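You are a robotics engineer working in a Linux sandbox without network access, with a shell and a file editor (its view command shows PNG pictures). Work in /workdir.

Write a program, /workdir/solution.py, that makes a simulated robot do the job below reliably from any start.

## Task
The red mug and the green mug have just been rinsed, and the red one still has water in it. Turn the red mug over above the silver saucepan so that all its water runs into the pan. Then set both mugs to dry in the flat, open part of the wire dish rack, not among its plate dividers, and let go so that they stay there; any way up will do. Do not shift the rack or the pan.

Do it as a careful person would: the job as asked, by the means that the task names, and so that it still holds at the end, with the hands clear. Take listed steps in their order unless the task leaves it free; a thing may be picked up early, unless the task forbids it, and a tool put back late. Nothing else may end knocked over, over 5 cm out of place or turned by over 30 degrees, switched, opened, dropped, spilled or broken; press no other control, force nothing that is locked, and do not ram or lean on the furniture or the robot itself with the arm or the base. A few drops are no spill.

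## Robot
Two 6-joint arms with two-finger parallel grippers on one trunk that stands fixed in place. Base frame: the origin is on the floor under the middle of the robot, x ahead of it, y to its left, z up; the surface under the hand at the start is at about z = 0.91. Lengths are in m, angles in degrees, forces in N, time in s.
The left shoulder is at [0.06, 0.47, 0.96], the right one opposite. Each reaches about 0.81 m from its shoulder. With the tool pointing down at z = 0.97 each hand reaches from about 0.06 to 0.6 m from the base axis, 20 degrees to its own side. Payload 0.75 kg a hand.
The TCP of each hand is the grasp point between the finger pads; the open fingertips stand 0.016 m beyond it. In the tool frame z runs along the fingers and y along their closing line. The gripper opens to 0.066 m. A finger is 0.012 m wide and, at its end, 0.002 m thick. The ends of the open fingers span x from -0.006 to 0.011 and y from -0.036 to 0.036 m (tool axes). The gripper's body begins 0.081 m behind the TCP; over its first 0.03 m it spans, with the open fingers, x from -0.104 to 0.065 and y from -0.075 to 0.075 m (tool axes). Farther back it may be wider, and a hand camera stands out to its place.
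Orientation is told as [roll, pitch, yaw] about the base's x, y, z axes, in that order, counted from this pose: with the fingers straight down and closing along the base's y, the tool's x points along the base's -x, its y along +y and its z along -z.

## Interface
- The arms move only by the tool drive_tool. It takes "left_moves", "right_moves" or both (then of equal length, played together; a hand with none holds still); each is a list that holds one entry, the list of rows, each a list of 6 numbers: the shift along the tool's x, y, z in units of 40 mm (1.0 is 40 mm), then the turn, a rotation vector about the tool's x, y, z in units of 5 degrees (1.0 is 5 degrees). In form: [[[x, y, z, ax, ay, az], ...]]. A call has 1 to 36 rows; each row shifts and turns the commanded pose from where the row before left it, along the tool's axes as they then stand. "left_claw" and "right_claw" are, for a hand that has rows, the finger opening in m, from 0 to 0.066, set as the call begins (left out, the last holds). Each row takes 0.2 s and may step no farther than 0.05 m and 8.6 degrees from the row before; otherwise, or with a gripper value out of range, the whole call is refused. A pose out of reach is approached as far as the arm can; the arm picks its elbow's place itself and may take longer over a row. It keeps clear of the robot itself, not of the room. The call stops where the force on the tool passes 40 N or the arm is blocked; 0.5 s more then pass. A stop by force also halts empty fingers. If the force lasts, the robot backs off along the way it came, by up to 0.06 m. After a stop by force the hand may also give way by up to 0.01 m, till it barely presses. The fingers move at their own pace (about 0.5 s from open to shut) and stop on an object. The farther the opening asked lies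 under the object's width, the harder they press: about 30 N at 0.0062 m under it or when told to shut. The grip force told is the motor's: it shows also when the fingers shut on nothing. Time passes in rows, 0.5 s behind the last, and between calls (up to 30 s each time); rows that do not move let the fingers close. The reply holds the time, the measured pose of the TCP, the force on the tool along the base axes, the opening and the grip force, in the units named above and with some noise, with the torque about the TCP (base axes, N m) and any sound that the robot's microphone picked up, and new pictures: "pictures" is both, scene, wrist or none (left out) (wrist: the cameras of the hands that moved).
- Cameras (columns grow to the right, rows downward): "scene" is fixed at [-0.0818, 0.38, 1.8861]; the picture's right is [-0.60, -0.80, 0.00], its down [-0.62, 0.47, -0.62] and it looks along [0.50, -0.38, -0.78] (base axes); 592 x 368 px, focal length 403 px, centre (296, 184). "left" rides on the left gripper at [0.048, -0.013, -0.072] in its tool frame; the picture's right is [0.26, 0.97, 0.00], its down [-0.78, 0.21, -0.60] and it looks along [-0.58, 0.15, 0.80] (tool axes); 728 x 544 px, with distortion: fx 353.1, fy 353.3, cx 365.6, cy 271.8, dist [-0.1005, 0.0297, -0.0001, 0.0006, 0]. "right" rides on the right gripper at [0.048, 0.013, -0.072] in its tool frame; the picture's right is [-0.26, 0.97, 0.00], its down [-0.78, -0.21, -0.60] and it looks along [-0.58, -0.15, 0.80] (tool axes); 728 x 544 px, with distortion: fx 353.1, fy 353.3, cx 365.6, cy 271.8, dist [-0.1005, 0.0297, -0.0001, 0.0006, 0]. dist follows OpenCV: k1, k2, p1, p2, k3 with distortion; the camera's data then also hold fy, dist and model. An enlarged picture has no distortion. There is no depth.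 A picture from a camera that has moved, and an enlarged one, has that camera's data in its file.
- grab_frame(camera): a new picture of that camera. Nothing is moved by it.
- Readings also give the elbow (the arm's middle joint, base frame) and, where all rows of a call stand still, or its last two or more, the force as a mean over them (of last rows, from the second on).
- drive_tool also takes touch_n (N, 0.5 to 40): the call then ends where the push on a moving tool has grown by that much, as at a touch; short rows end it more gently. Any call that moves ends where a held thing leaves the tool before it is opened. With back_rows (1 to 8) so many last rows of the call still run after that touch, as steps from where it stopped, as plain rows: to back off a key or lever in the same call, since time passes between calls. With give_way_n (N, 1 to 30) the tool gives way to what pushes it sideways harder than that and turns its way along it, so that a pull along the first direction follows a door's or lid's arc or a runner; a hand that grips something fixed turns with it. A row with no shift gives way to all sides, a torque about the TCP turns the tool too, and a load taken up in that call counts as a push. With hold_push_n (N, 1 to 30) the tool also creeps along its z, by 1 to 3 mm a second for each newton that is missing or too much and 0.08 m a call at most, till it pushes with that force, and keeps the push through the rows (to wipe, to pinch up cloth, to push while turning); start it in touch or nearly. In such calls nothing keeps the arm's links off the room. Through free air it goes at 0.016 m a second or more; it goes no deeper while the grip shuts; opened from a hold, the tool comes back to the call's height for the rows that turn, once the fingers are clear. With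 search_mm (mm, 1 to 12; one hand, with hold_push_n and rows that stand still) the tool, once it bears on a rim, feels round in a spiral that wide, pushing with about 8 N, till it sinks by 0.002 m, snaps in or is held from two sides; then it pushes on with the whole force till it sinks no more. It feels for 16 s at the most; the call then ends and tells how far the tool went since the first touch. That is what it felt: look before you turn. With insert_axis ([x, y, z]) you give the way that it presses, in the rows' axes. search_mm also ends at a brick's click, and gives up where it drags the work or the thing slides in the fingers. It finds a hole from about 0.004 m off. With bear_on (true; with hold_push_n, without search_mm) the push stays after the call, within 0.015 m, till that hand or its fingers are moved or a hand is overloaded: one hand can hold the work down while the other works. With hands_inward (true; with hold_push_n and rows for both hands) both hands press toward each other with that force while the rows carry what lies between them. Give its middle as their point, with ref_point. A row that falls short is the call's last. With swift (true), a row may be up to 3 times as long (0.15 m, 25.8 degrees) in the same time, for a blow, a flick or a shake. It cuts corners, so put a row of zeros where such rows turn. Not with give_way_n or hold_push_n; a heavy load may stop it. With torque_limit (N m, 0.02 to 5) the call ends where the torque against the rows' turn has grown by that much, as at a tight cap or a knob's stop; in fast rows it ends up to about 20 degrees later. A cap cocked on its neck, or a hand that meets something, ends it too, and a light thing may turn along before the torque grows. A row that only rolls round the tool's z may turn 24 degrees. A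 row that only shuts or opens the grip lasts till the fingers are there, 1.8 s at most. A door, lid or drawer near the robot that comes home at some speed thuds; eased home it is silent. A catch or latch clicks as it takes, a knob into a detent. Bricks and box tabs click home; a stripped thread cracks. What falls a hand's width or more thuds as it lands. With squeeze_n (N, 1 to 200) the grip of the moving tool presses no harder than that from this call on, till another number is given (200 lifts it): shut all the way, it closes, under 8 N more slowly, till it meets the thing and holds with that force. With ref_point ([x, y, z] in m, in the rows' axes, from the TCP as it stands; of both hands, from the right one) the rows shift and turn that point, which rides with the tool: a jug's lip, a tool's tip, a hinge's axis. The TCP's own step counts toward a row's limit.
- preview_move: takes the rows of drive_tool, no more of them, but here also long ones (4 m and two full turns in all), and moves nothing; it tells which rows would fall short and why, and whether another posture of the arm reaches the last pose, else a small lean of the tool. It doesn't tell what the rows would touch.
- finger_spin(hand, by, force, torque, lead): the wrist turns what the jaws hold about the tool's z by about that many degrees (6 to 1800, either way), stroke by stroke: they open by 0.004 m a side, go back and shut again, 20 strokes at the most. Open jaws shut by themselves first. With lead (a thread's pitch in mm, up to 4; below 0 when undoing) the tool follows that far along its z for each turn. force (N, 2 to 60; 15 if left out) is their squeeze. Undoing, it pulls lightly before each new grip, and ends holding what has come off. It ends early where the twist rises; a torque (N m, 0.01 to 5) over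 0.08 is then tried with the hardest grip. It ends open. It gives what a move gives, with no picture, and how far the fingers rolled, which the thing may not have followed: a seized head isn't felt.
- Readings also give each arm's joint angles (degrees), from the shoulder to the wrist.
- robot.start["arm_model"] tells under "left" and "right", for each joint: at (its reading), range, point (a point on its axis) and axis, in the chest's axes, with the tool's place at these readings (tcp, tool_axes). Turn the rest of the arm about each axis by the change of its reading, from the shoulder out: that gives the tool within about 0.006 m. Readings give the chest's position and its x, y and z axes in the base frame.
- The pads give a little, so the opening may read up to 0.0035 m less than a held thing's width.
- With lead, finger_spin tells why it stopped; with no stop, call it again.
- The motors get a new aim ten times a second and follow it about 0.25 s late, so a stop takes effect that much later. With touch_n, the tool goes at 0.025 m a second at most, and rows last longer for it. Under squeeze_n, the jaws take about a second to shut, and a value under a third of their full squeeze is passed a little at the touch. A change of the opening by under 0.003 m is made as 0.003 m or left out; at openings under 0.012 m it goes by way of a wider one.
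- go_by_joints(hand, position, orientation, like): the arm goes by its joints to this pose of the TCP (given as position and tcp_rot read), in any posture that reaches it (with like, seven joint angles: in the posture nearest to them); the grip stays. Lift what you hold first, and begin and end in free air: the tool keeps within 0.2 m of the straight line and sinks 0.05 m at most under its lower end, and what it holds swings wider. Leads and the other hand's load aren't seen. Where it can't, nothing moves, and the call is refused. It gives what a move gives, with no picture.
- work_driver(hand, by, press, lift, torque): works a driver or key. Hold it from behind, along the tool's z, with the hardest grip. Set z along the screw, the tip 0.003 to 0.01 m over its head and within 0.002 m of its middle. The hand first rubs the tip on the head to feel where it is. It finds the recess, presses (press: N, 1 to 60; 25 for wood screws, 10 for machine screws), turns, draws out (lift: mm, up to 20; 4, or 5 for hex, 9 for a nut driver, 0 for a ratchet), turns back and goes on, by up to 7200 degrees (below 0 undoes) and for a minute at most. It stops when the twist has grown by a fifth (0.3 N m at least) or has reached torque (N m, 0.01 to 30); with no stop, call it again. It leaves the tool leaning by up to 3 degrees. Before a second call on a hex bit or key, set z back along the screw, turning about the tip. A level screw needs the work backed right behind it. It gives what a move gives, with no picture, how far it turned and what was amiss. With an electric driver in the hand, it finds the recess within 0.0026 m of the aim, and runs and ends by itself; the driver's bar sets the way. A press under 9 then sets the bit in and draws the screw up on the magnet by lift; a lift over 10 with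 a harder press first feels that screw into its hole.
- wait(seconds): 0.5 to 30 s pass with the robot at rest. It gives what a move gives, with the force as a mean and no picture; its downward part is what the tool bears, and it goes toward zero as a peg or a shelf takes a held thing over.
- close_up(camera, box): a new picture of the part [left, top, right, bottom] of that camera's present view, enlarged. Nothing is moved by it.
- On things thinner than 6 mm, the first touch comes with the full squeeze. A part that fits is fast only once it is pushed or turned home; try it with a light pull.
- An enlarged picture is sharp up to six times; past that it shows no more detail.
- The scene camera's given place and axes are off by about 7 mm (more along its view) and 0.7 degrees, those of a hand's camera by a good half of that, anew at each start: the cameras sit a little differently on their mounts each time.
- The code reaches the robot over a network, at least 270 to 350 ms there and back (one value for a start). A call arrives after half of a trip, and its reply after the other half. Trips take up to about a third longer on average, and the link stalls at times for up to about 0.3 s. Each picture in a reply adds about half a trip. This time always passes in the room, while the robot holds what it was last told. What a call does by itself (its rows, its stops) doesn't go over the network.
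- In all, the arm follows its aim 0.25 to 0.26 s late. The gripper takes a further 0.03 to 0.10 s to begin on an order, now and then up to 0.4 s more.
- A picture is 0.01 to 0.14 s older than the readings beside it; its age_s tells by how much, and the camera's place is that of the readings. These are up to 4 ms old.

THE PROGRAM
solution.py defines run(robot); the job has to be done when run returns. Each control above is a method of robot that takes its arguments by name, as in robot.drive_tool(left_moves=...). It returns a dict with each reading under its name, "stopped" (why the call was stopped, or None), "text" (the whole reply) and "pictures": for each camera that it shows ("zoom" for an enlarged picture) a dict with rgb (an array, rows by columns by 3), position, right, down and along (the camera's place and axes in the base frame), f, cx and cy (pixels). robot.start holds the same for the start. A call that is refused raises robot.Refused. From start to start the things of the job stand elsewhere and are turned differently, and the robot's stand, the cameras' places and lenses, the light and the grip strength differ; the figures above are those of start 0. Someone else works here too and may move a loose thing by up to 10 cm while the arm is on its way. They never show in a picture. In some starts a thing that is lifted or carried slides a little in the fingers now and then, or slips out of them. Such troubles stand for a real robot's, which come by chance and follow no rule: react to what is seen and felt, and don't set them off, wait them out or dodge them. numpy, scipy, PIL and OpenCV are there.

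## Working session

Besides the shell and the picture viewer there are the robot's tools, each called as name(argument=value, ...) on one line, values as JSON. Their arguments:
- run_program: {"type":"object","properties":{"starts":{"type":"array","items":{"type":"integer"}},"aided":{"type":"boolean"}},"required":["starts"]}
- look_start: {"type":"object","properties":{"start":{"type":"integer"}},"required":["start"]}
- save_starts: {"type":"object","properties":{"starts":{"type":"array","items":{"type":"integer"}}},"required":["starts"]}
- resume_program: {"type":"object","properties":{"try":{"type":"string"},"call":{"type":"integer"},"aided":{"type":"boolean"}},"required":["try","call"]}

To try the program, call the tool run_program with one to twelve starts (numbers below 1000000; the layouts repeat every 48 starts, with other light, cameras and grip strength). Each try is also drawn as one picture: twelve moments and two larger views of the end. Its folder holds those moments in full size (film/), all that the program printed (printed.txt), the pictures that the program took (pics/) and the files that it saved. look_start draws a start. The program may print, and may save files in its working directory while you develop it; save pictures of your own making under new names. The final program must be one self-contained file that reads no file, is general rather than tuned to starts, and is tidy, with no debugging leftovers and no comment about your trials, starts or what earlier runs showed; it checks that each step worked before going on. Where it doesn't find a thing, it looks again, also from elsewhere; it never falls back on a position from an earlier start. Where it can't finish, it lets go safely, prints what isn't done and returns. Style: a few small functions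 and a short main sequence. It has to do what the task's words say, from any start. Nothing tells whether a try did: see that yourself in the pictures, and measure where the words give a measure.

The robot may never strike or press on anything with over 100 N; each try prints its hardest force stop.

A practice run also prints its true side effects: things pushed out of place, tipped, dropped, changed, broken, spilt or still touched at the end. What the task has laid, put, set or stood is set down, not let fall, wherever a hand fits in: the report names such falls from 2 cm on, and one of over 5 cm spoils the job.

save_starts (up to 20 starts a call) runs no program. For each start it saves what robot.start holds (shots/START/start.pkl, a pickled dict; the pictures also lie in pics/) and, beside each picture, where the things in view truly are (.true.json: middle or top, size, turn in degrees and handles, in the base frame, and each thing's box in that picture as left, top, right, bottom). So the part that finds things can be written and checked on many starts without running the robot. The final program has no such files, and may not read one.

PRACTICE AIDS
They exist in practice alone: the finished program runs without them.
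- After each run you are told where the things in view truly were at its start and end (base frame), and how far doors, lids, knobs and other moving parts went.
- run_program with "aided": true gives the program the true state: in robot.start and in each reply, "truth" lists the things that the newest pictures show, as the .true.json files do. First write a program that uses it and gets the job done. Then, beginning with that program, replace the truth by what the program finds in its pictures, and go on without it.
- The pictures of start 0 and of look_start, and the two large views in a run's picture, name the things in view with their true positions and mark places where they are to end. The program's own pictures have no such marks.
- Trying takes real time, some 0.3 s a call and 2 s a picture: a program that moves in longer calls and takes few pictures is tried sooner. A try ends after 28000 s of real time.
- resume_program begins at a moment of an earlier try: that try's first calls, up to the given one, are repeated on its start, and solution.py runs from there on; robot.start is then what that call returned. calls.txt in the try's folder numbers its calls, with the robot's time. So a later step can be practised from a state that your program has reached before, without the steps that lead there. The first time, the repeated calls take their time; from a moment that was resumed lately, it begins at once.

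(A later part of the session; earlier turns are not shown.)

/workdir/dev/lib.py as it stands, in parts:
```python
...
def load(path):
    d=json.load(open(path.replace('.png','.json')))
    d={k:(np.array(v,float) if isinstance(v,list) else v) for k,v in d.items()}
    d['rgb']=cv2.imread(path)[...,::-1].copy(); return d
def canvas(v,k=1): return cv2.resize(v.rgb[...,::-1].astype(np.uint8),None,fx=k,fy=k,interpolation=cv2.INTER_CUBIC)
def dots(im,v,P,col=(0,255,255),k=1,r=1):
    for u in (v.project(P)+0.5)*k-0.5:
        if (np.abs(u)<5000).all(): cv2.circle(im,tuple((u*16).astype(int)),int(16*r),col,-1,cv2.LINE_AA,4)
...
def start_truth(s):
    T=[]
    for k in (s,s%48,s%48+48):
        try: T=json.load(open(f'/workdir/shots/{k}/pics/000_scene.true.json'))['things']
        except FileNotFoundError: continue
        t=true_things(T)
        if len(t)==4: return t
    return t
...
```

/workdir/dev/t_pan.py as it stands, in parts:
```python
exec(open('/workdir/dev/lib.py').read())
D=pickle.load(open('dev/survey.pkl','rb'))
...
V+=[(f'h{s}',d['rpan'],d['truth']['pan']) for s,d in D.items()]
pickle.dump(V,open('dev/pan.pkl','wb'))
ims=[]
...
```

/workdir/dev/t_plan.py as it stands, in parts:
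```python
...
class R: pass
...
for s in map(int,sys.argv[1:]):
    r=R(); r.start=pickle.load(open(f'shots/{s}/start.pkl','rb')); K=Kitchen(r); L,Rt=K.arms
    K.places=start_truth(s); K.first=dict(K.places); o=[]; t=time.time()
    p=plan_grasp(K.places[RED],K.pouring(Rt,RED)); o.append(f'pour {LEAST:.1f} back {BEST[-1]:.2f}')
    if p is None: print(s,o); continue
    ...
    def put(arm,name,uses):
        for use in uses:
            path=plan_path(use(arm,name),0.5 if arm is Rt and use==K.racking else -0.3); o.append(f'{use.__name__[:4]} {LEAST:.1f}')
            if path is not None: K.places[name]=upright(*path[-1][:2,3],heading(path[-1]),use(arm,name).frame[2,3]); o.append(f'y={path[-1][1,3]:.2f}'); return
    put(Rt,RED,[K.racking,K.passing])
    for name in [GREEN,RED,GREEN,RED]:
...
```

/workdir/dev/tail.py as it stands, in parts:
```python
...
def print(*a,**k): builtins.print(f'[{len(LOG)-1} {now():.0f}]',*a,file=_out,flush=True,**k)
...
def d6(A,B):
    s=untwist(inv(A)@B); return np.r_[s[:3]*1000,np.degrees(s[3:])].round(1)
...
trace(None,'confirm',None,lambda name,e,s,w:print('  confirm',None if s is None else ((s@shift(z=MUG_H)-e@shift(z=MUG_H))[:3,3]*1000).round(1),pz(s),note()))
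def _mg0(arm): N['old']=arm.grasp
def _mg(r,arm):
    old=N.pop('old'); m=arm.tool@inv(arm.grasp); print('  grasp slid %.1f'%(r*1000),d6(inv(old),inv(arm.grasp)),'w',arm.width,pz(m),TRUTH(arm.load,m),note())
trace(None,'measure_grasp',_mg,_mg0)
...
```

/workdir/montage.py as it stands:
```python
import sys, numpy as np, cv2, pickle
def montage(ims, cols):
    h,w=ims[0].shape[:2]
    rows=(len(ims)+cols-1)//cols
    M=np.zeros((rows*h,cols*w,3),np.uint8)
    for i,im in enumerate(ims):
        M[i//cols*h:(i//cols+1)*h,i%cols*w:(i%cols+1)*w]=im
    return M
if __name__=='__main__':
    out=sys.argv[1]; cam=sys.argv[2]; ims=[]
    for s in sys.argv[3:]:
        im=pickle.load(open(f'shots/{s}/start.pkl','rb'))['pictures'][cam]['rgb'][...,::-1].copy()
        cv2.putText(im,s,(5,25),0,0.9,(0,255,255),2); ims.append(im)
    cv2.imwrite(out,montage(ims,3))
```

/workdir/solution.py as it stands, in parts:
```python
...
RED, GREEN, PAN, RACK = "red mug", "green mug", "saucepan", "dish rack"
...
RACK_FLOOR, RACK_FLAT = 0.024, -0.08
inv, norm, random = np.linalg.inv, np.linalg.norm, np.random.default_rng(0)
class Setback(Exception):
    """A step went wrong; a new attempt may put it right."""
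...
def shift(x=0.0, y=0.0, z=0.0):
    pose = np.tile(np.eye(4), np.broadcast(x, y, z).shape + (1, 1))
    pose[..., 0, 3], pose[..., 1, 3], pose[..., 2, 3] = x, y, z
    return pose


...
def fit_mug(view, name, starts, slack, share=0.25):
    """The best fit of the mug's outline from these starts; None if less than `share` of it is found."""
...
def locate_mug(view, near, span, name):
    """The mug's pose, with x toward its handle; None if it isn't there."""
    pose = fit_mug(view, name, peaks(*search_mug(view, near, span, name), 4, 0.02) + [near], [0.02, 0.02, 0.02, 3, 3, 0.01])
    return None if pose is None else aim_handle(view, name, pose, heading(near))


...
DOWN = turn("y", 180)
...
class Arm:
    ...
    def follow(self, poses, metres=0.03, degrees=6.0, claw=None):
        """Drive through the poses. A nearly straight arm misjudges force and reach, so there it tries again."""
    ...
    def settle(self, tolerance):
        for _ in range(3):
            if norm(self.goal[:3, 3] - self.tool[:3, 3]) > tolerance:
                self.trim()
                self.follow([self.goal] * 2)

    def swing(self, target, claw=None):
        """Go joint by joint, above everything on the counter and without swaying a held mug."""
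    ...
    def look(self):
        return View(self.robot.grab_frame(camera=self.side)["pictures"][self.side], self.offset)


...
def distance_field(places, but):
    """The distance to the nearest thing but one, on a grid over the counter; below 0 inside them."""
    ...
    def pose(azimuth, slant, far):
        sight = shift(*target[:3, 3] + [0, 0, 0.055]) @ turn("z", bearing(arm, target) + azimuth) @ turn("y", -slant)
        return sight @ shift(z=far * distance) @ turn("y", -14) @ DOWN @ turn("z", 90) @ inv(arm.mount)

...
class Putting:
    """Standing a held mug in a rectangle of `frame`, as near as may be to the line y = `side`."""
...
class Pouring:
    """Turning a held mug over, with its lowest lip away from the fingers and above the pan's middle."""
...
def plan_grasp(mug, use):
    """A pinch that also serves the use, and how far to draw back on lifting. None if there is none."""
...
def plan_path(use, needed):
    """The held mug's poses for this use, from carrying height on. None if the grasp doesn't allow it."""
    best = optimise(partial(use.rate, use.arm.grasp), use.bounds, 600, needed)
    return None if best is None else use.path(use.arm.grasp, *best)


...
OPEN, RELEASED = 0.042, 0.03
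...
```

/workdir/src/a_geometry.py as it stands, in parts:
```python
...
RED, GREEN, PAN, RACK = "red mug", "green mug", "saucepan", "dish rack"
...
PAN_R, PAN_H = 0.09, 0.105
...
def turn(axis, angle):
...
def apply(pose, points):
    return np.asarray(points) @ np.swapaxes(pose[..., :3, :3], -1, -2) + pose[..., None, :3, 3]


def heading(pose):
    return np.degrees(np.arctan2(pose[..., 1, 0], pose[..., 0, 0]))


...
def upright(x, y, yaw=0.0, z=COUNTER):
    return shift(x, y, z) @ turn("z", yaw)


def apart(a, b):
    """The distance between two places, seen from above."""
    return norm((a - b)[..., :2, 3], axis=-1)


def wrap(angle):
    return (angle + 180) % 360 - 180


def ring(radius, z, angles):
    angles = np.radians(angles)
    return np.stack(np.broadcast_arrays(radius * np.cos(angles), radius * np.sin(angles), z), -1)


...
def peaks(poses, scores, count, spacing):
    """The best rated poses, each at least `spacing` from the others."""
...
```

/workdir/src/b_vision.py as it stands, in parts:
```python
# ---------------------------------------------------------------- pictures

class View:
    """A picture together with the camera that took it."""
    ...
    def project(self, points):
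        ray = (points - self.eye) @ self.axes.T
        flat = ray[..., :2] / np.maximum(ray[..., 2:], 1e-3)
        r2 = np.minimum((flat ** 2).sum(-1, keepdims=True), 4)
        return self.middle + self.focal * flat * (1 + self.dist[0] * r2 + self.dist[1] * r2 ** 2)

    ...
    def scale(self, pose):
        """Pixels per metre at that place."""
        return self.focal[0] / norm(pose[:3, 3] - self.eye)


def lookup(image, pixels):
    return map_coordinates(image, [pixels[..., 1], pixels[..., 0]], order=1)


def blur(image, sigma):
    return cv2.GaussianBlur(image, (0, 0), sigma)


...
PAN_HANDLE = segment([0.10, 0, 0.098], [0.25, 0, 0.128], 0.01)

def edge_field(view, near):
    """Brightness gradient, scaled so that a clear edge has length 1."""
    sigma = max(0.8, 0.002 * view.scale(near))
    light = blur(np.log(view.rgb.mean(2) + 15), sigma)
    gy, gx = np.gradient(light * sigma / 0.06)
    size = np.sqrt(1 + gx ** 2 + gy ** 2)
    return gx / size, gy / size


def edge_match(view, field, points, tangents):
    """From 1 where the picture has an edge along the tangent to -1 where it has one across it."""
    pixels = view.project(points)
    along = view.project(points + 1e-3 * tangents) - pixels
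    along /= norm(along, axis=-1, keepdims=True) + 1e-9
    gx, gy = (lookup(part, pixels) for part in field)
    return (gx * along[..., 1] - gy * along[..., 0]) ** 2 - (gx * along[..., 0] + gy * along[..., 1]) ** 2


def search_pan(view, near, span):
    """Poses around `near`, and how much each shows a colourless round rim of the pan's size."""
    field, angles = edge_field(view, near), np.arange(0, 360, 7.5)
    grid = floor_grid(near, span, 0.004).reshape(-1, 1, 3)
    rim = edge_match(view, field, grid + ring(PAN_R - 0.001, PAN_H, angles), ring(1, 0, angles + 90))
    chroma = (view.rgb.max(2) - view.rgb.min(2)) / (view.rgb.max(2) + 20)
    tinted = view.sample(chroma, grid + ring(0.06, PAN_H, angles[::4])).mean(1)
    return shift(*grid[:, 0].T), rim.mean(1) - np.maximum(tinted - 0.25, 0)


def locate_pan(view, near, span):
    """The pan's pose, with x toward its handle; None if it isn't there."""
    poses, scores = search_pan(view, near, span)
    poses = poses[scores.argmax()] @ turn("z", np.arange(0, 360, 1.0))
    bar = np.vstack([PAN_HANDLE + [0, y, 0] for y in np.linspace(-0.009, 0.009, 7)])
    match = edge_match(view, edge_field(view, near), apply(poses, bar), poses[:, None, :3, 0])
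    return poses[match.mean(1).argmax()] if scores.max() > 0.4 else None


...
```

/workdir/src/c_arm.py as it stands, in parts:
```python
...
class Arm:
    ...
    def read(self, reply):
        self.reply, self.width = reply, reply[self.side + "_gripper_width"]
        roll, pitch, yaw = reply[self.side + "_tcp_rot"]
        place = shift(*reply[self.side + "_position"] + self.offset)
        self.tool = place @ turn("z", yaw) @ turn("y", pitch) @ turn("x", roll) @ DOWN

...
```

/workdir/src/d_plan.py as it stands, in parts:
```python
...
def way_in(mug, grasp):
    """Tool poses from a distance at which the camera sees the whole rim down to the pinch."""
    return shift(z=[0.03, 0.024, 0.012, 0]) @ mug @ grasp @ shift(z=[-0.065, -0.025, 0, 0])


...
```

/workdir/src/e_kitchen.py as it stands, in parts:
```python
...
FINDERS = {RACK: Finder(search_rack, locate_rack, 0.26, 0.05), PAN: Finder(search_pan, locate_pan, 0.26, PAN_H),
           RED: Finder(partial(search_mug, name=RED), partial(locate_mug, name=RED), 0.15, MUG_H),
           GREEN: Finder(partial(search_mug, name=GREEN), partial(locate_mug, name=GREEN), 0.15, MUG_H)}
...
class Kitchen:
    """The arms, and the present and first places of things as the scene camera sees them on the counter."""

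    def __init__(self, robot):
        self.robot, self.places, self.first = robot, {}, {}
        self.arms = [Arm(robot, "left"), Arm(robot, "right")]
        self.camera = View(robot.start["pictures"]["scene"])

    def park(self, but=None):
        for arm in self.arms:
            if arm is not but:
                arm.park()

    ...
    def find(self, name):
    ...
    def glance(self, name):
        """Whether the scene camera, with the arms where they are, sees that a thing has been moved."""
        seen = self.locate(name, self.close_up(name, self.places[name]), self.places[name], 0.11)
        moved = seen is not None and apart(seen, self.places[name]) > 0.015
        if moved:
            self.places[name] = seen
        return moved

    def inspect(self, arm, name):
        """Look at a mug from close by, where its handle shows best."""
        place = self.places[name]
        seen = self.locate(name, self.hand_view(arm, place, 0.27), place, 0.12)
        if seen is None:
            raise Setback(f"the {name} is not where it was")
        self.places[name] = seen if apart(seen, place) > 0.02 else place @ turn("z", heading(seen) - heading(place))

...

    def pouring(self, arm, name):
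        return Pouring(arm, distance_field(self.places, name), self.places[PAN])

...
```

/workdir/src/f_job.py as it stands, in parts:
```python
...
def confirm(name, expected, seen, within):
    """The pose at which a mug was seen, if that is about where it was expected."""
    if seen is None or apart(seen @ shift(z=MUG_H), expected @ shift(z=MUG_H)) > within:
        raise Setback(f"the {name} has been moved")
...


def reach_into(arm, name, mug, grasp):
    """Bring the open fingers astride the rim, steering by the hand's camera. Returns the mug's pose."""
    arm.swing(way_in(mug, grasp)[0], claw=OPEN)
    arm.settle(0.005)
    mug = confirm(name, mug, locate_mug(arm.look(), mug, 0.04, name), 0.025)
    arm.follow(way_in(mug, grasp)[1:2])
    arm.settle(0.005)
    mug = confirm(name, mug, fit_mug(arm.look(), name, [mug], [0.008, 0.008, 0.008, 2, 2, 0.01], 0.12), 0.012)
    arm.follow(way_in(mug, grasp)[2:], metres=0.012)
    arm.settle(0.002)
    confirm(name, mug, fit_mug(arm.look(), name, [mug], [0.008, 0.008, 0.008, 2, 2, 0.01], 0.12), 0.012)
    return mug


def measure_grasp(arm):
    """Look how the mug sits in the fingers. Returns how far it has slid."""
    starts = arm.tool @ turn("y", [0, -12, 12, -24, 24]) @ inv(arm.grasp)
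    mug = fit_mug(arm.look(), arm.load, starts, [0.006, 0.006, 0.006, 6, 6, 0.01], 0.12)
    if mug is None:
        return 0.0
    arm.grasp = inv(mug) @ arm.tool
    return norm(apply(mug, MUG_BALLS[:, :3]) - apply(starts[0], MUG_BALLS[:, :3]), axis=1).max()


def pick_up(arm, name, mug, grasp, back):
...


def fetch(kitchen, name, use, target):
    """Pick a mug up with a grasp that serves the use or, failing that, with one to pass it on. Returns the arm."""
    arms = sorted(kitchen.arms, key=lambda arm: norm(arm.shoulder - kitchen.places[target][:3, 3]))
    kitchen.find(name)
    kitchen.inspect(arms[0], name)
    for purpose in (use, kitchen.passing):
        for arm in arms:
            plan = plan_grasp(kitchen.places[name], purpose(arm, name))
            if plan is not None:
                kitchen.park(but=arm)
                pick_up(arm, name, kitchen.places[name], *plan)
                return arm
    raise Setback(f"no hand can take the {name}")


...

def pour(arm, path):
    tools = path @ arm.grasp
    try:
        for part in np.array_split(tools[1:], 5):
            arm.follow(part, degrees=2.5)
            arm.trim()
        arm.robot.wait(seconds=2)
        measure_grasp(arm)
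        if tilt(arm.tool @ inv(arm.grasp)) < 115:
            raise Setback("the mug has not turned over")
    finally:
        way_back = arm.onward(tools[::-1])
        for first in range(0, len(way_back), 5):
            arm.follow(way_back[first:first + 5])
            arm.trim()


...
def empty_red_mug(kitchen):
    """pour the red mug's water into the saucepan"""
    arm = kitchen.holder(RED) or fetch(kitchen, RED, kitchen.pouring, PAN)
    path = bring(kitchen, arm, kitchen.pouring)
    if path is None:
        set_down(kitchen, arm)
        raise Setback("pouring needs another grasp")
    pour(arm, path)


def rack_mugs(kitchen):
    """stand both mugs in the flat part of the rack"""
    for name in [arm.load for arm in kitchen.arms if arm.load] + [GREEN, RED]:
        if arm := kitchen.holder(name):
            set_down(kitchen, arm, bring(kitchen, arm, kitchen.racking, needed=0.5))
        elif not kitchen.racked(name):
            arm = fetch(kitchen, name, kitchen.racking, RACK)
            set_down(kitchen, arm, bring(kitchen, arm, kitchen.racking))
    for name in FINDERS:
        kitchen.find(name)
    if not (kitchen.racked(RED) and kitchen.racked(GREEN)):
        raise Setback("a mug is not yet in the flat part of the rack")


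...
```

View /workdir/v/a.png

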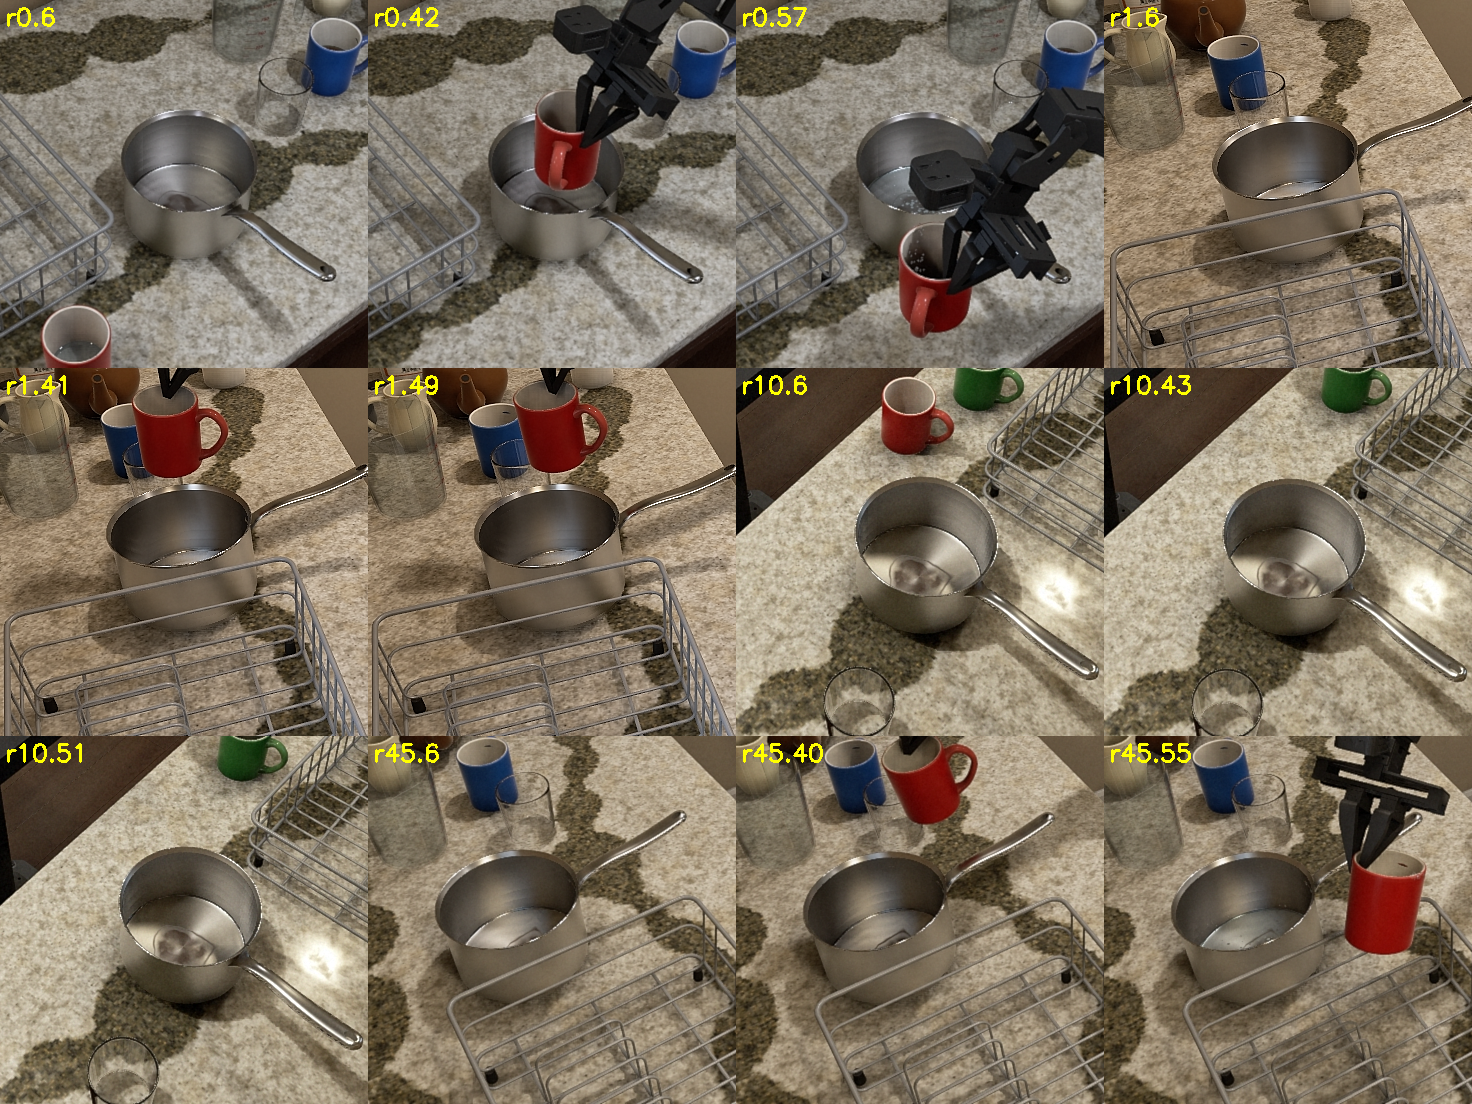

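```bash
cd /workdir && cat > dev/t_pan2.py <<'E'
exec(open('/workdir/dev/lib.py').read())
V=pickle.load(open('dev/pan.pkl','rb'))
def mk(s1,s2,eps,rad):
    def field(view,near):
        sc=view.scale(near); sigma=max(0.6,s1*sc)
        gy,gx=np.gradient(blur(np.log(view.rgb.mean(2)+15),sigma)*sigma)
        c,s,e=(blur(p,max(0.6,s2*sc)) for p in (gx*gx-gy*gy,2*gx*gy,gx*gx+gy*gy+eps**2))
        return c/e,s/e
    def match(view,f,points,tangents):
        px=view.project(points); al=view.project(points+1e-3*tangents)-px
        a=2*np.arctan2(al[...,1],al[...,0])
        return -lookup(f[0],px)*np.cos(a)-lookup(f[1],px)*np.sin(a)
    return field,match,rad
old=(edge_field,edge_match,PAN_R-0.001)
for tag,(edge_field,edge_match,rad) in [('old',old)]+[(p,mk(*p)) for p in [(0.001,0.002,0.03,0.089),(0.001,0.002,0.015,0.089),(0.001,0.003,0.015,0.089),(0.001,0.0015,0.02,0.088),(0.001,0.002,0.02,0.0875),(0.002,0.002,0.02,0.089)]]:
    PAN_R=rad+0.001; tr=[];wr=[];hd=[]
    for n,p,T in V:
        v=View(p); P,S=search_pan(v,T,0.12); i=np.where(apart(P,T)<0.04,S,-1).argmax()
        tr.append(S[i]); wr.append(S[apart(P,P[i])>0.02].max())
        poses=P[i]@turn('z',np.arange(0,360,1.0)); bar=np.vstack([PAN_HANDLE+[0,y,0] for y in np.linspace(-0.009,0.009,7)])
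        m=edge_match(v,edge_field(v,T),apply(poses,bar),poses[:,None,:3,0]).mean(1); hd.append(abs(wrap(heading(poses[m.argmax()])-heading(T)))<8)
    tr,wr,hd=map(np.array,(tr,wr,hd))
    print(tag,'scene true',np.sort(tr[:24])[:6].round(2),'wrong',np.sort(wr[:24])[-3:].round(2),'min diff %.2f'%(tr-wr)[:24].min(),'handle',hd[:24].sum(),'| hand true',np.sort(tr[24:])[:3].round(2),'wrong',np.sort(wr[24:])[-2:].round(2),hd[24:].sum())
E
python dev/t_pan2.py
```

```text
old scene true [0.32 0.4  0.44 0.47 0.48 0.5 ] wrong [0.32 0.34 0.38] min diff 0.08 handle 22 | hand true [0.42 0.45 0.49] wrong [0.35 0.36] 0
(0.001, 0.002, 0.03, 0.089) scene true [0.43 0.48 0.59 0.62 0.62 0.64] wrong [0.42 0.44 0.44] min diff 0.15 handle 23 | hand true [0.57 0.62 0.64] wrong [0.38 0.42] 2
(0.001, 0.002, 0.015, 0.089) scene true [0.47 0.53 0.64 0.67 0.67 0.71] wrong [0.49 0.51 0.53] min diff 0.17 handle 23 | hand true [0.66 0.71 0.72] wrong [0.44 0.45] 3
(0.001, 0.003, 0.015, 0.089) scene true [0.45 0.55 0.7  0.71 0.72 0.73] wrong [0.53 0.54 0.54] min diff 0.15 handle 23 | hand true [0.65 0.71 0.74] wrong [0.45 0.45] 2
(0.001, 0.0015, 0.02, 0.088) scene true [0.48 0.54 0.64 0.68 0.69 0.72] wrong [0.44 0.44 0.49] min diff 0.18 handle 23 | hand true [0.64 0.68 0.69] wrong [0.41 0.42] 3
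(0.001, 0.002, 0.02, 0.0875) scene true [0.48 0.57 0.7  0.72 0.74 0.74] wrong [0.48 0.5  0.51] min diff 0.17 handle 23 | hand true [0.65 0.69 0.73] wrong [0.44 0.44] 3
(0.002, 0.002, 0.02, 0.089) scene true [0.46 0.5  0.67 0.67 0.68 0.68] wrong [0.49 0.52 0.6 ] min diff 0.13 handle 23 | hand true [0.67 0.68 0.69] wrong [0.45 0.46] 1
```

```bash
cd /workdir && python - <<'E'
p='src/b_vision.py'; s=open(p).read()
a=s.index('def edge_field('); b=s.index('def search_pan(')
s=s[:a]+'''def edge_field(view, near):
    """The cosine and sine of twice the gradient's direction; 0 where there is no clear edge."""
    sigma = max(0.6, 0.001 * view.scale(near))
    gy, gx = np.gradient(blur(np.log(view.rgb.mean(2) + 15), sigma) * sigma / 0.02)
    cosine, sine, energy = (blur(part, max(0.6, 0.002 * view.scale(near))) for part in (gx ** 2 - gy ** 2, 2 * gx * gy, gx ** 2 + gy ** 2))
    return cosine / (1 + energy), sine / (1 + energy)


def edge_match(view, field, points, tangents):
    """From 1 where the picture has an edge along the tangent to -1 where it has one across it."""
    pixels = view.project(points)
    along = view.project(points + 1e-3 * tangents) - pixels
    twice = 2 * np.arctan2(along[..., 1], along[..., 0])
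    return -lookup(field[0], pixels) * np.cos(twice) - lookup(field[1], pixels) * np.sin(twice)


'''+s[b:]
s=s.replace("ring(PAN_R - 0.001, PAN_H, angles)","ring(PAN_R - 0.0025, PAN_H, angles)").replace("if scores.max() > 0.4 else None","if scores.max() > 0.58 else None")
open(p,'w').write(s)
E
cat > dev/t_pan3.py <<'E'
exec(open('/workdir/dev/lib.py').read())
V=pickle.load(open('dev/pan.pkl','rb')); ims=[]
for n,p,T in V[:24]:
    v=View(p); P,S=search_pan(v,T,0.06); poses=P[S.argmax()]@turn('z',np.arange(0,360,1.0)); bar=np.vstack([PAN_HANDLE+[0,y,0] for y in np.linspace(-0.009,0.009,7)])
    m=edge_match(v,edge_field(v,T),apply(poses,bar),poses[:,None,:3,0]).mean(1); e=np.abs(wrap(heading(poses)-heading(T)))
    print(n,'%.2f %.2f'%(m[e<6].max(),m[e>15].max()),end=' | ')
    if m[e<6].max()<m[e>15].max()+0.15:
        im=canvas(v); dots(im,v,apply(poses[m.argmax()],PAN_HANDLE),(0,0,255)); dots(im,v,apply(poses[e.argmin()],PAN_HANDLE),(0,255,0)); cv2.putText(im,n,(5,25),0,0.8,(0,255,255),2); ims.append(im)
cv2.imwrite('v/a.png',montage(ims[:4],2))
print()
rank=[]
for s in range(100):
    v=View(pickle.load(open(f'shots/{s}/start.pkl','rb'))['pictures']['scene']); T=start_truth(s)[PAN]
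    P,S=search_pan(v,upright(0.55,0),0.42); G=peaks(P,S,4,0.1); r=[i for i,g in enumerate(G) if apart(g,T)<0.05]
    if r[:1]!=[0]: rank.append((s,r))
print(rank)
E
python dev/t_pan3.py
```

```text
s0 0.70 0.28 | s2 0.71 0.18 | s4 0.41 0.28 | s8 0.73 0.20 | s9 0.79 0.23 | s14 0.76 0.23 | s18 0.32 0.47 | s27 0.75 0.24 | s35 0.84 0.26 | s40 0.45 0.12 | s44 0.79 0.23 | s45 0.74 0.30 | r0.6 0.72 0.26 | r0.42 0.69 0.30 | r0.57 0.48 0.29 | r1.6 0.74 0.36 | r1.41 0.74 0.35 | r1.49 0.73 0.34 | r10.6 0.77 0.25 | r10.43 0.78 0.26 | r10.51 0.78 0.26 | r45.6 0.75 0.32 | r45.40 0.72 0.37 | r45.55 0.33 0.30 | 
[(40, [])]
```

View /workdir/v/a.png

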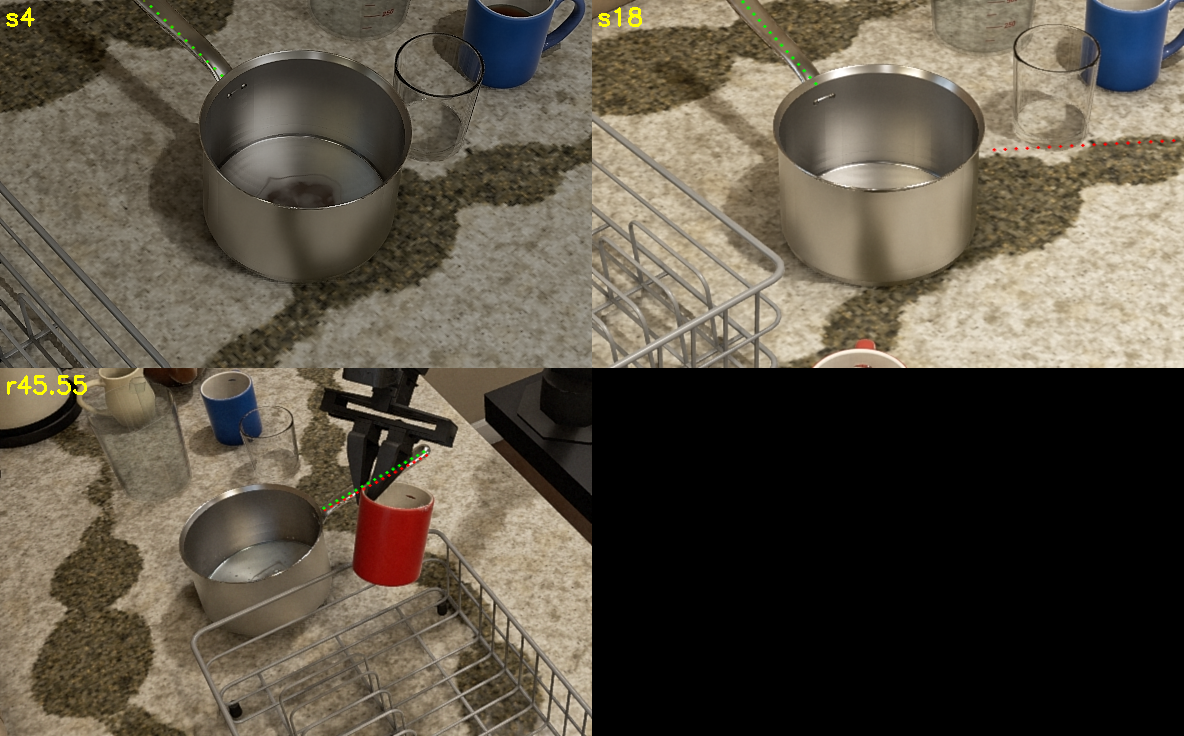

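```bash
cd /workdir && ls -l --time-style=full-iso runs/017_start*/out.txt runs/017_start*/solution.py solution.py | awk '{print $7,$9}'; python - <<'E'
p='src/e_kitchen.py'; s=open(p).read()
s=s.replace('''        self.robot, self.places, self.first = robot, {}, {}
''','''        self.robot, self.places, self.first = robot, {}, {}
        self.bound_for = {RED: PAN, GREEN: RACK}
''')
s=s.replace('''    """The arms, and the present and first places of things as the scene camera sees them on the counter."""''','''    """The arms, where things stand now and stood at first as the scene camera sees it, and where each mug goes next."""''')
s=s.replace("seen if apart(seen, place) > 0.02 else","seen if apart(seen, place) > 0.04 else")
a=s.index('    def pouring(')
s=s[:a]+'''    def next_use(self, arm, name):
        field = distance_field(self.places, name)
        if self.bound_for[name] == PAN:
            return Pouring(arm, field, self.places[PAN])
        return Putting(arm, field, self.places[RACK] @ shift(0, RACK_FLAT, RACK_FLOOR), 0.15, 0.03, arm.shoulder[1], pitch=30)

    def passing(self, arm, name):
        """Standing a mug for another grasp, on the strip of counter between the two mugs' first places."""
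        a, b = self.first[RED][:2, 3], self.first[GREEN][:2, 3]
        strip = upright(*(a + b) / 2, np.degrees(np.arctan2(*(b - a)[::-1])))
        side = np.clip(self.places[self.bound_for[name]][1, 3], -0.08, 0.08)
        return Putting(arm, distance_field(self.places, name), strip, norm(b - a) / 2, 0.015, side, pitch=0)
'''
open(p,'w').write(s)
p='src/f_job.py'; s=open(p).read()
a=s.index('def fetch('); b=s.index('def pour(')
s=s[:a]+'''def fetch(kitchen, name):
    """Pick a mug up with a grasp that serves its next use or, failing that, with one to pass it on. Returns the arm."""
    arms = sorted(kitchen.arms, key=lambda arm: norm(arm.shoulder - kitchen.places[kitchen.bound_for[name]][:3, 3]))
    kitchen.find(name)
    kitchen.inspect(arms[0], name)
    for use in (kitchen.next_use, kitchen.passing):
        for arm in arms:
            plan = plan_grasp(kitchen.places[name], use(arm, name))
            if plan is not None:
                kitchen.park(but=arm)
                pick_up(arm, name, kitchen.places[name], *plan)
                return arm
    raise Setback(f"no hand can take the {name}")


def bring(kitchen, arm, use, needed=-0.3):
    """Carry the held mug to where its use begins; plan anew if it slid or a thing was moved meanwhile.

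    Returns the mug's path from there, or None if there is none with the `needed` margin.
    """
    for _ in range(3):
        path = plan_path(use(arm, arm.load), needed)
        if path is None:
            break
        arm.swing(path[0] @ arm.grasp)
        arm.settle(0.005)
        moved = [kitchen.glance(name) for name in FINDERS if name != arm.load]
        if measure_grasp(arm) < 0.012 and not any(moved):
            break
    return path


'''+s[b:]
s=s.replace('''fetch(kitchen, RED, kitchen.pouring, PAN)''','fetch(kitchen, RED)').replace("kitchen.pouring)","kitchen.next_use)").replace("fetch(kitchen, name, kitchen.racking, RACK)","fetch(kitchen, name)").replace("kitchen.racking","kitchen.next_use")
s=s.replace('''    pour(arm, path)


def rack_mugs''','''    pour(arm, path)
    kitchen.bound_for[RED] = RACK


def rack_mugs''')
s=s.replace('''    """Look how the mug sits in the fingers. Returns how far it has slid."""''','''    """Look how the mug sits in the fingers, which keep to one spot of its rim. Returns how far it has slid."""''')
s=s.replace('''    arm.grasp = inv(mug) @ arm.tool
''','''    grasp = inv(mug) @ arm.tool
    spots = [np.degrees(np.arctan2(pose[1, 3], pose[0, 3])) for pose in (arm.grasp, grasp)]
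    arm.grasp = turn("z", spots[0] - spots[1]) @ grasp
''')
open(p,'w').write(s)
p='dev/t_plan.py'; s=open(p).read()
s=s.replace("K.pouring(","K.next_use(").replace("    put(Rt,RED,","    K.bound_for[RED]=RACK; put(Rt,RED,").replace("K.racking","K.next_use")
open(p,'w').write(s)
E
grep -h "grasp slid\|lowered\|align\|confirm" runs/017_start{1,45}/out.txt | cut -c1-170; grep -h "locate.*mug.*0.934" runs/017_start{1,45}/out.txt | cut -c1-150
```

```text
14:42:35.206388064 runs/017_start0/out.txt
14:30:33.914227197 runs/017_start0/solution.py
14:43:56.426384417 runs/017_start1/out.txt
14:30:31.917759365 runs/017_start1/solution.py
15:08:25.630318437 runs/017_start10/out.txt
14:30:34.073237836 runs/017_start10/solution.py
14:38:31.906398991 runs/017_start45/out.txt
14:30:34.219239070 runs/017_start45/solution.py
14:28:52.354425018 solution.py
[13 32] align left [-15. -25.  -4.] m=(960, 1108) rack=0.68
[18 57] align right [-10. -14.   1.] m=(888, 1123) rack=0.56
[28 93]   confirm [7.9 3.6 3. ] (0.349 -0.049 0.913 h-179 t3) m=(112, 183)
[32 97]   confirm [2.1 2.5 0.5] (0.350 -0.045 0.914 h-179 t3) m=(94, 171)
[34 100]   confirm [ 2.1  0.1 -0.5] (0.352 -0.046 0.913 h-179 t3) m=(66, 181)
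[37 108]   grasp slid 3.2 [-0.7  0.3 -1.1  1.7  0.4 -0. ] w 0.0057 (0.349 -0.046 1.056 h-178 t1) T(0.357 -0.029 1.052 h-170 t0) tilt2 m=(55, 173)
[43 117]   grasp slid 9.1 [-8.6 -1.3 -0.6 -0.4  4.2 -0.4] w 0.0054 (0.575 -0.352 1.061 h148 t4) T(0.577 -0.337 1.055 h157 t0) tilt6 m=(72, 180)
[51 129]   grasp slid 5.0 [ 4.4  1.8  0.3  0.9 -2.   0.5] w 0.0054 (0.548 -0.354 1.061 h139 t3) T(0.558 -0.340 1.058 h147 t0) tilt3 m=(73, 178)
[58 158]   grasp slid 8.6 [-1.6 -6.8 -3.2 -3.2  0.9 -0. ] w 0.0051 (0.601 -0.324 1.292 h-175 t142) T(0.595 -0.270 1.223 h177 t0) tilt145 m=(85, 180)
[67 175]   grasp slid 18.0 [-15.9   0.1  -1.5  -0.7  11.3  -0.1] w 0.0038 (0.557 -0.075 1.088 h-141 t34) T(0.550 -0.072 1.069 h-119 t0) tilt36 m=(72, 180)
[73 188]   grasp slid 12.2 [10.   5.8 -1.   2.3 -5.3  0.4] w 0.0038 (0.274 -0.095 1.062 h-165 t6) T(0.288 -0.070 1.057 h-147 t0) tilt2 m=(71, 177)
[79 197]   grasp slid 3.7 [-3.6 -0.9  0.1  0.1  1.   0. ] w 0.0038 (0.300 -0.056 1.068 h-165 t1) T(0.309 -0.035 1.062 h-147 t0) tilt6 m=(70, 176)
[85 213]   lowered [ 6.3 -1.2  7.7] [ 9.1 -2.1  7.3] [13.7, 15.2, 18.5] (0.345 0.006 0.918 h-166 t2)
[95 244]   confirm [ -2.5 -10.1   4.8] (0.359 0.094 0.915 h128 t6) m=(124, 199)
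[97 246]   confirm [ 3.8  2.1 -0.6] (0.363 0.095 0.915 h126 t7) m=(110, 174)
[100 249]   confirm [ 4.2  3.3 -0.9] (0.368 0.099 0.914 h126 t6) m=(86, 183)
[103 258]   grasp slid 12.6 [-11.4  -5.3   0.2  -1.5   3.5   0.2] w 0.0051 (0.352 0.113 1.042 h126 t6) T(0.366 0.146 1.037 h141 t0) tilt1 m=(75, 199)
[111 269]   grasp slid 1.1 [ 0.6 -0.9 -0.2 -0.1 -0.4  0. ] w 0.0051 (0.564 0.184 1.067 h-127 t16) T(0.568 0.209 1.071 h-112 t0) tilt16 m=(64, 196)
[121 289]   lowered [ 1.5  2.3 -7.9] [3.3 1.9 7.3] [15.2, -9.1, 16.7] (0.570 0.185 0.927 h-128 t2)
[132 322]   confirm [ 1.1 -2.1  7.3] (0.330 -0.006 0.918 h-145 t4) m=(84, 175)
[135 325]   confirm [ 3.5  1.2 -0.3] (0.332 -0.006 0.917 h-149 t5) m=(78, 166)
[138 329]   confirm [ 4.9  2.4 -1.1] (0.337 -0.006 0.916 h-149 t6) m=(85, 175)
[141 337]   grasp slid 13.7 [ 5.7 10.9  3.2  0.8 -5.7 -0.6] w 0.0051 (0.310 0.014 1.042 h-150 t12) T(0.329 0.047 1.035 h-131 t0) tilt7 m=(88, 189)
[149 346]   grasp slid 1.1 [-0.8  0.5  0.1  0.2  0.8 -0. ] w 0.0051 (0.549 0.038 1.066 h-117 t17) T(0.546 0.070 1.061 h-99 t0) tilt17 m=(84, 188)
[158 364]   lowered [ 4.9  2.3 -2.2] [6.  4.4 4.1] [19.9, -11.6, 16.6] (0.553 0.038 0.934 h-117 t6)
[13 32] align left [-9.  5. -3.] m=(1027, 1140) rack=0.69
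[18 58] align right [ 7.  3. -8.] m=(894, 1133) rack=0.58
[26 92]   confirm [-5.5 11.6  4.5] (0.401 0.048 0.915 h170 t2) m=(64, 145)
[28 94]   confirm [-1.2 -0.1 -1.9] (0.401 0.049 0.913 h171 t3) m=(70, 160)
[33 100]   confirm [-1.7 -1.4 -1.6] (0.400 0.050 0.911 h171 t5) m=(50, 159)
[36 108]   grasp slid 16.3 [-7.6 -0.1  9.4 -1.3  9.2 -0. ] w 0.0064 (0.373 -0.001 1.052 h171 t10) T(0.364 -0.013 1.045 h178 t0) tilt4 m=(37, 150)
[42 118]   grasp slid 4.8 [ 3.3  0.8 -2.   0.7 -2.4 -0. ] w 0.0064 (0.595 -0.366 1.064 h157 t3) T(0.592 -0.372 1.067 h165 t0) tilt8 m=(57, 149)
[49 145]   grasp slid 2.6 [ 0.2 -1.7 -0.5 -2.2 -0.3 -0. ] w 0.0062 (0.736 -0.313 1.278 h-156 t143) T(0.718 -0.309 1.207 h-164 t0) tilt146 m=(54, 150)
[57 160]   grasp slid 4.9 [-4.6 -0.6 -0.1  2.   2.1 -0. ] w 0.0061 (0.620 -0.068 1.087 h-153 t27) T(0.602 -0.083 1.073 h-146 t0) tilt23 m=(52, 151)
[67 179]   lowered [-2.5 -4.3 -2.8] [ 5.8 -2.5  5.3] [23.5, 13.6, 17.5] (0.616 -0.069 0.939 h-152 t14)
[77 215]   confirm [ 2.  13.9  6. ] (0.380 0.208 0.916 h33 t4) m=(92, 192)
[79 217]   confirm [-2.7 -1.8 -1.9] (0.377 0.208 0.914 h35 t5) m=(84, 159)
[82 220]   confirm [-2.4 -3.3 -1.4] (0.376 0.205 0.913 h35 t5) m=(47, 153)
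[85 229]   grasp slid 16.5 [16.4 -2.4  0.4 -0.5 -3.1  0.1] w 0.0052 (0.382 0.224 1.047 h35 t8) T(0.373 0.205 1.041 h57 t0) tilt3 m=(80, 197)
[91 235]   grasp slid 1.0 [ 0.9  0.2  0.2  0.4 -0.2  0.2] w 0.0052 (0.577 0.156 1.071 h18 t15) T(0.564 0.153 1.071 h38 t0) tilt14 m=(78, 196)
[98 250]   lowered [-0.1  0.9  1.2] [ 0.3 -1.7  5.7] [15.7, -9.6, 18.0] (0.579 0.155 0.936 h18 t2)
[126 303] locate green mug 0.11 (0.576 0.179 0.934 h-112 t0) T(0.584 0.200 0.933 h-114 t0) tilt0 m=(141, 214)
[148 346] locate green mug 0.11 (0.576 0.179 0.934 h-112 t0) T(0.584 0.200 0.933 h-114 t0) tilt0 m=(145, 214)
[163 380] locate red mug 0.11 (0.545 0.037 0.934 h-99 t0) T(0.555 0.063 0.933 h-98 t0) tilt0 m=(143, 214)
[166 380] locate red mug 0.11 (0.545 0.037 0.934 h-98 t0) T(0.555 0.063 0.933 h-98 t0) tilt0 m=(139, 214)
[167 380] locate green mug 0.11 (0.576 0.179 0.934 h-114 t0) T(0.584 0.200 0.933 h-114 t0) tilt0 m=(150, 214)
[72 196] locate red mug 0.11 (0.612 -0.076 0.934 h-151 t0) T(0.609 -0.079 0.933 h-152 t0) tilt0 m=(115, 214)
[90 235] locate red mug 0.11 (0.612 -0.076 0.934 h-151 t0) T(0.609 -0.079 0.933 h-152 t0) tilt0 m=(123, 214)
[103 265] locate green mug 0.11 (0.573 0.142 0.934 h41 t0) T(0.570 0.140 0.933 h39 t0) tilt0 m=(144, 205)
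[106 265] locate red mug 0.11 (0.612 -0.076 0.934 h-151 t0) T(0.609 -0.079 0.933 h-152 t0) tilt0 m=(120, 214)
[107 265] locate green mug 0.11 (0.574 0.142 0.934 h45 t0) T(0.570 0.140 0.933 h39 t0) tilt0 m=(140, 205)
```

```bash
cd /workdir && python - <<'E'
p='src/f_job.py'; s=open(p).read()
a=s.index('def reach_into('); b=s.index('def measure_grasp(')
s=s[:a]+'''def reach_into(arm, name, mug, grasp):
    """Bring the open fingers astride the rim, steering by the hand's camera. Returns the mug's pose."""
    arm.swing(way_in(mug, grasp)[0], claw=OPEN)
    arm.settle(0.005)
    mug = confirm(name, mug, locate_mug(arm.look(), mug, 0.04, name), 0.025)
    for stage in (1, 2):
        arm.follow([way_in(mug, grasp)[stage]], metres=0.015)
        arm.settle(0.004)
        mug = confirm(name, mug, fit_mug(arm.look(), name, [mug], [0.008, 0.008, 0.008, 2, 2, 0.01], 0.12), 0.012)
    arm.follow([mug @ grasp], metres=0.008)
    arm.settle(0.002)
    return mug


'''+s[b:]
open(p,'w').write(s)
p='src/d_plan.py'; s=open(p).read()
s=s.replace("shift(z=[0.03, 0.024, 0.012, 0]) @ mug","shift(z=[0.03, 0.024, 0.008, 0]) @ mug")
open(p,'w').write(s)
p='dev/tail.py'; s=open(p).read()
s=s.replace('''def _mg0(arm)''','''def tip(g):
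    g=turn('z',-heading(g@DOWN))@g; p=apply(g,[0.0025,0,0.016])[0]; return f'tip(lean {np.degrees(np.arctan2(g[0,2],-g[2,2])):.0f} t {p[0]*1000:.1f} r {p[1]*1000:.1f} z {p[2]*1000:.1f})'
def _mg0(arm)''').replace("d6(inv(old),inv(arm.grasp)),","tip(old),tip(arm.grasp),")
open(p,'w').write(s)
E
cat src/*.py dev/tail.py > solution.py
```

```text
(no output)
```

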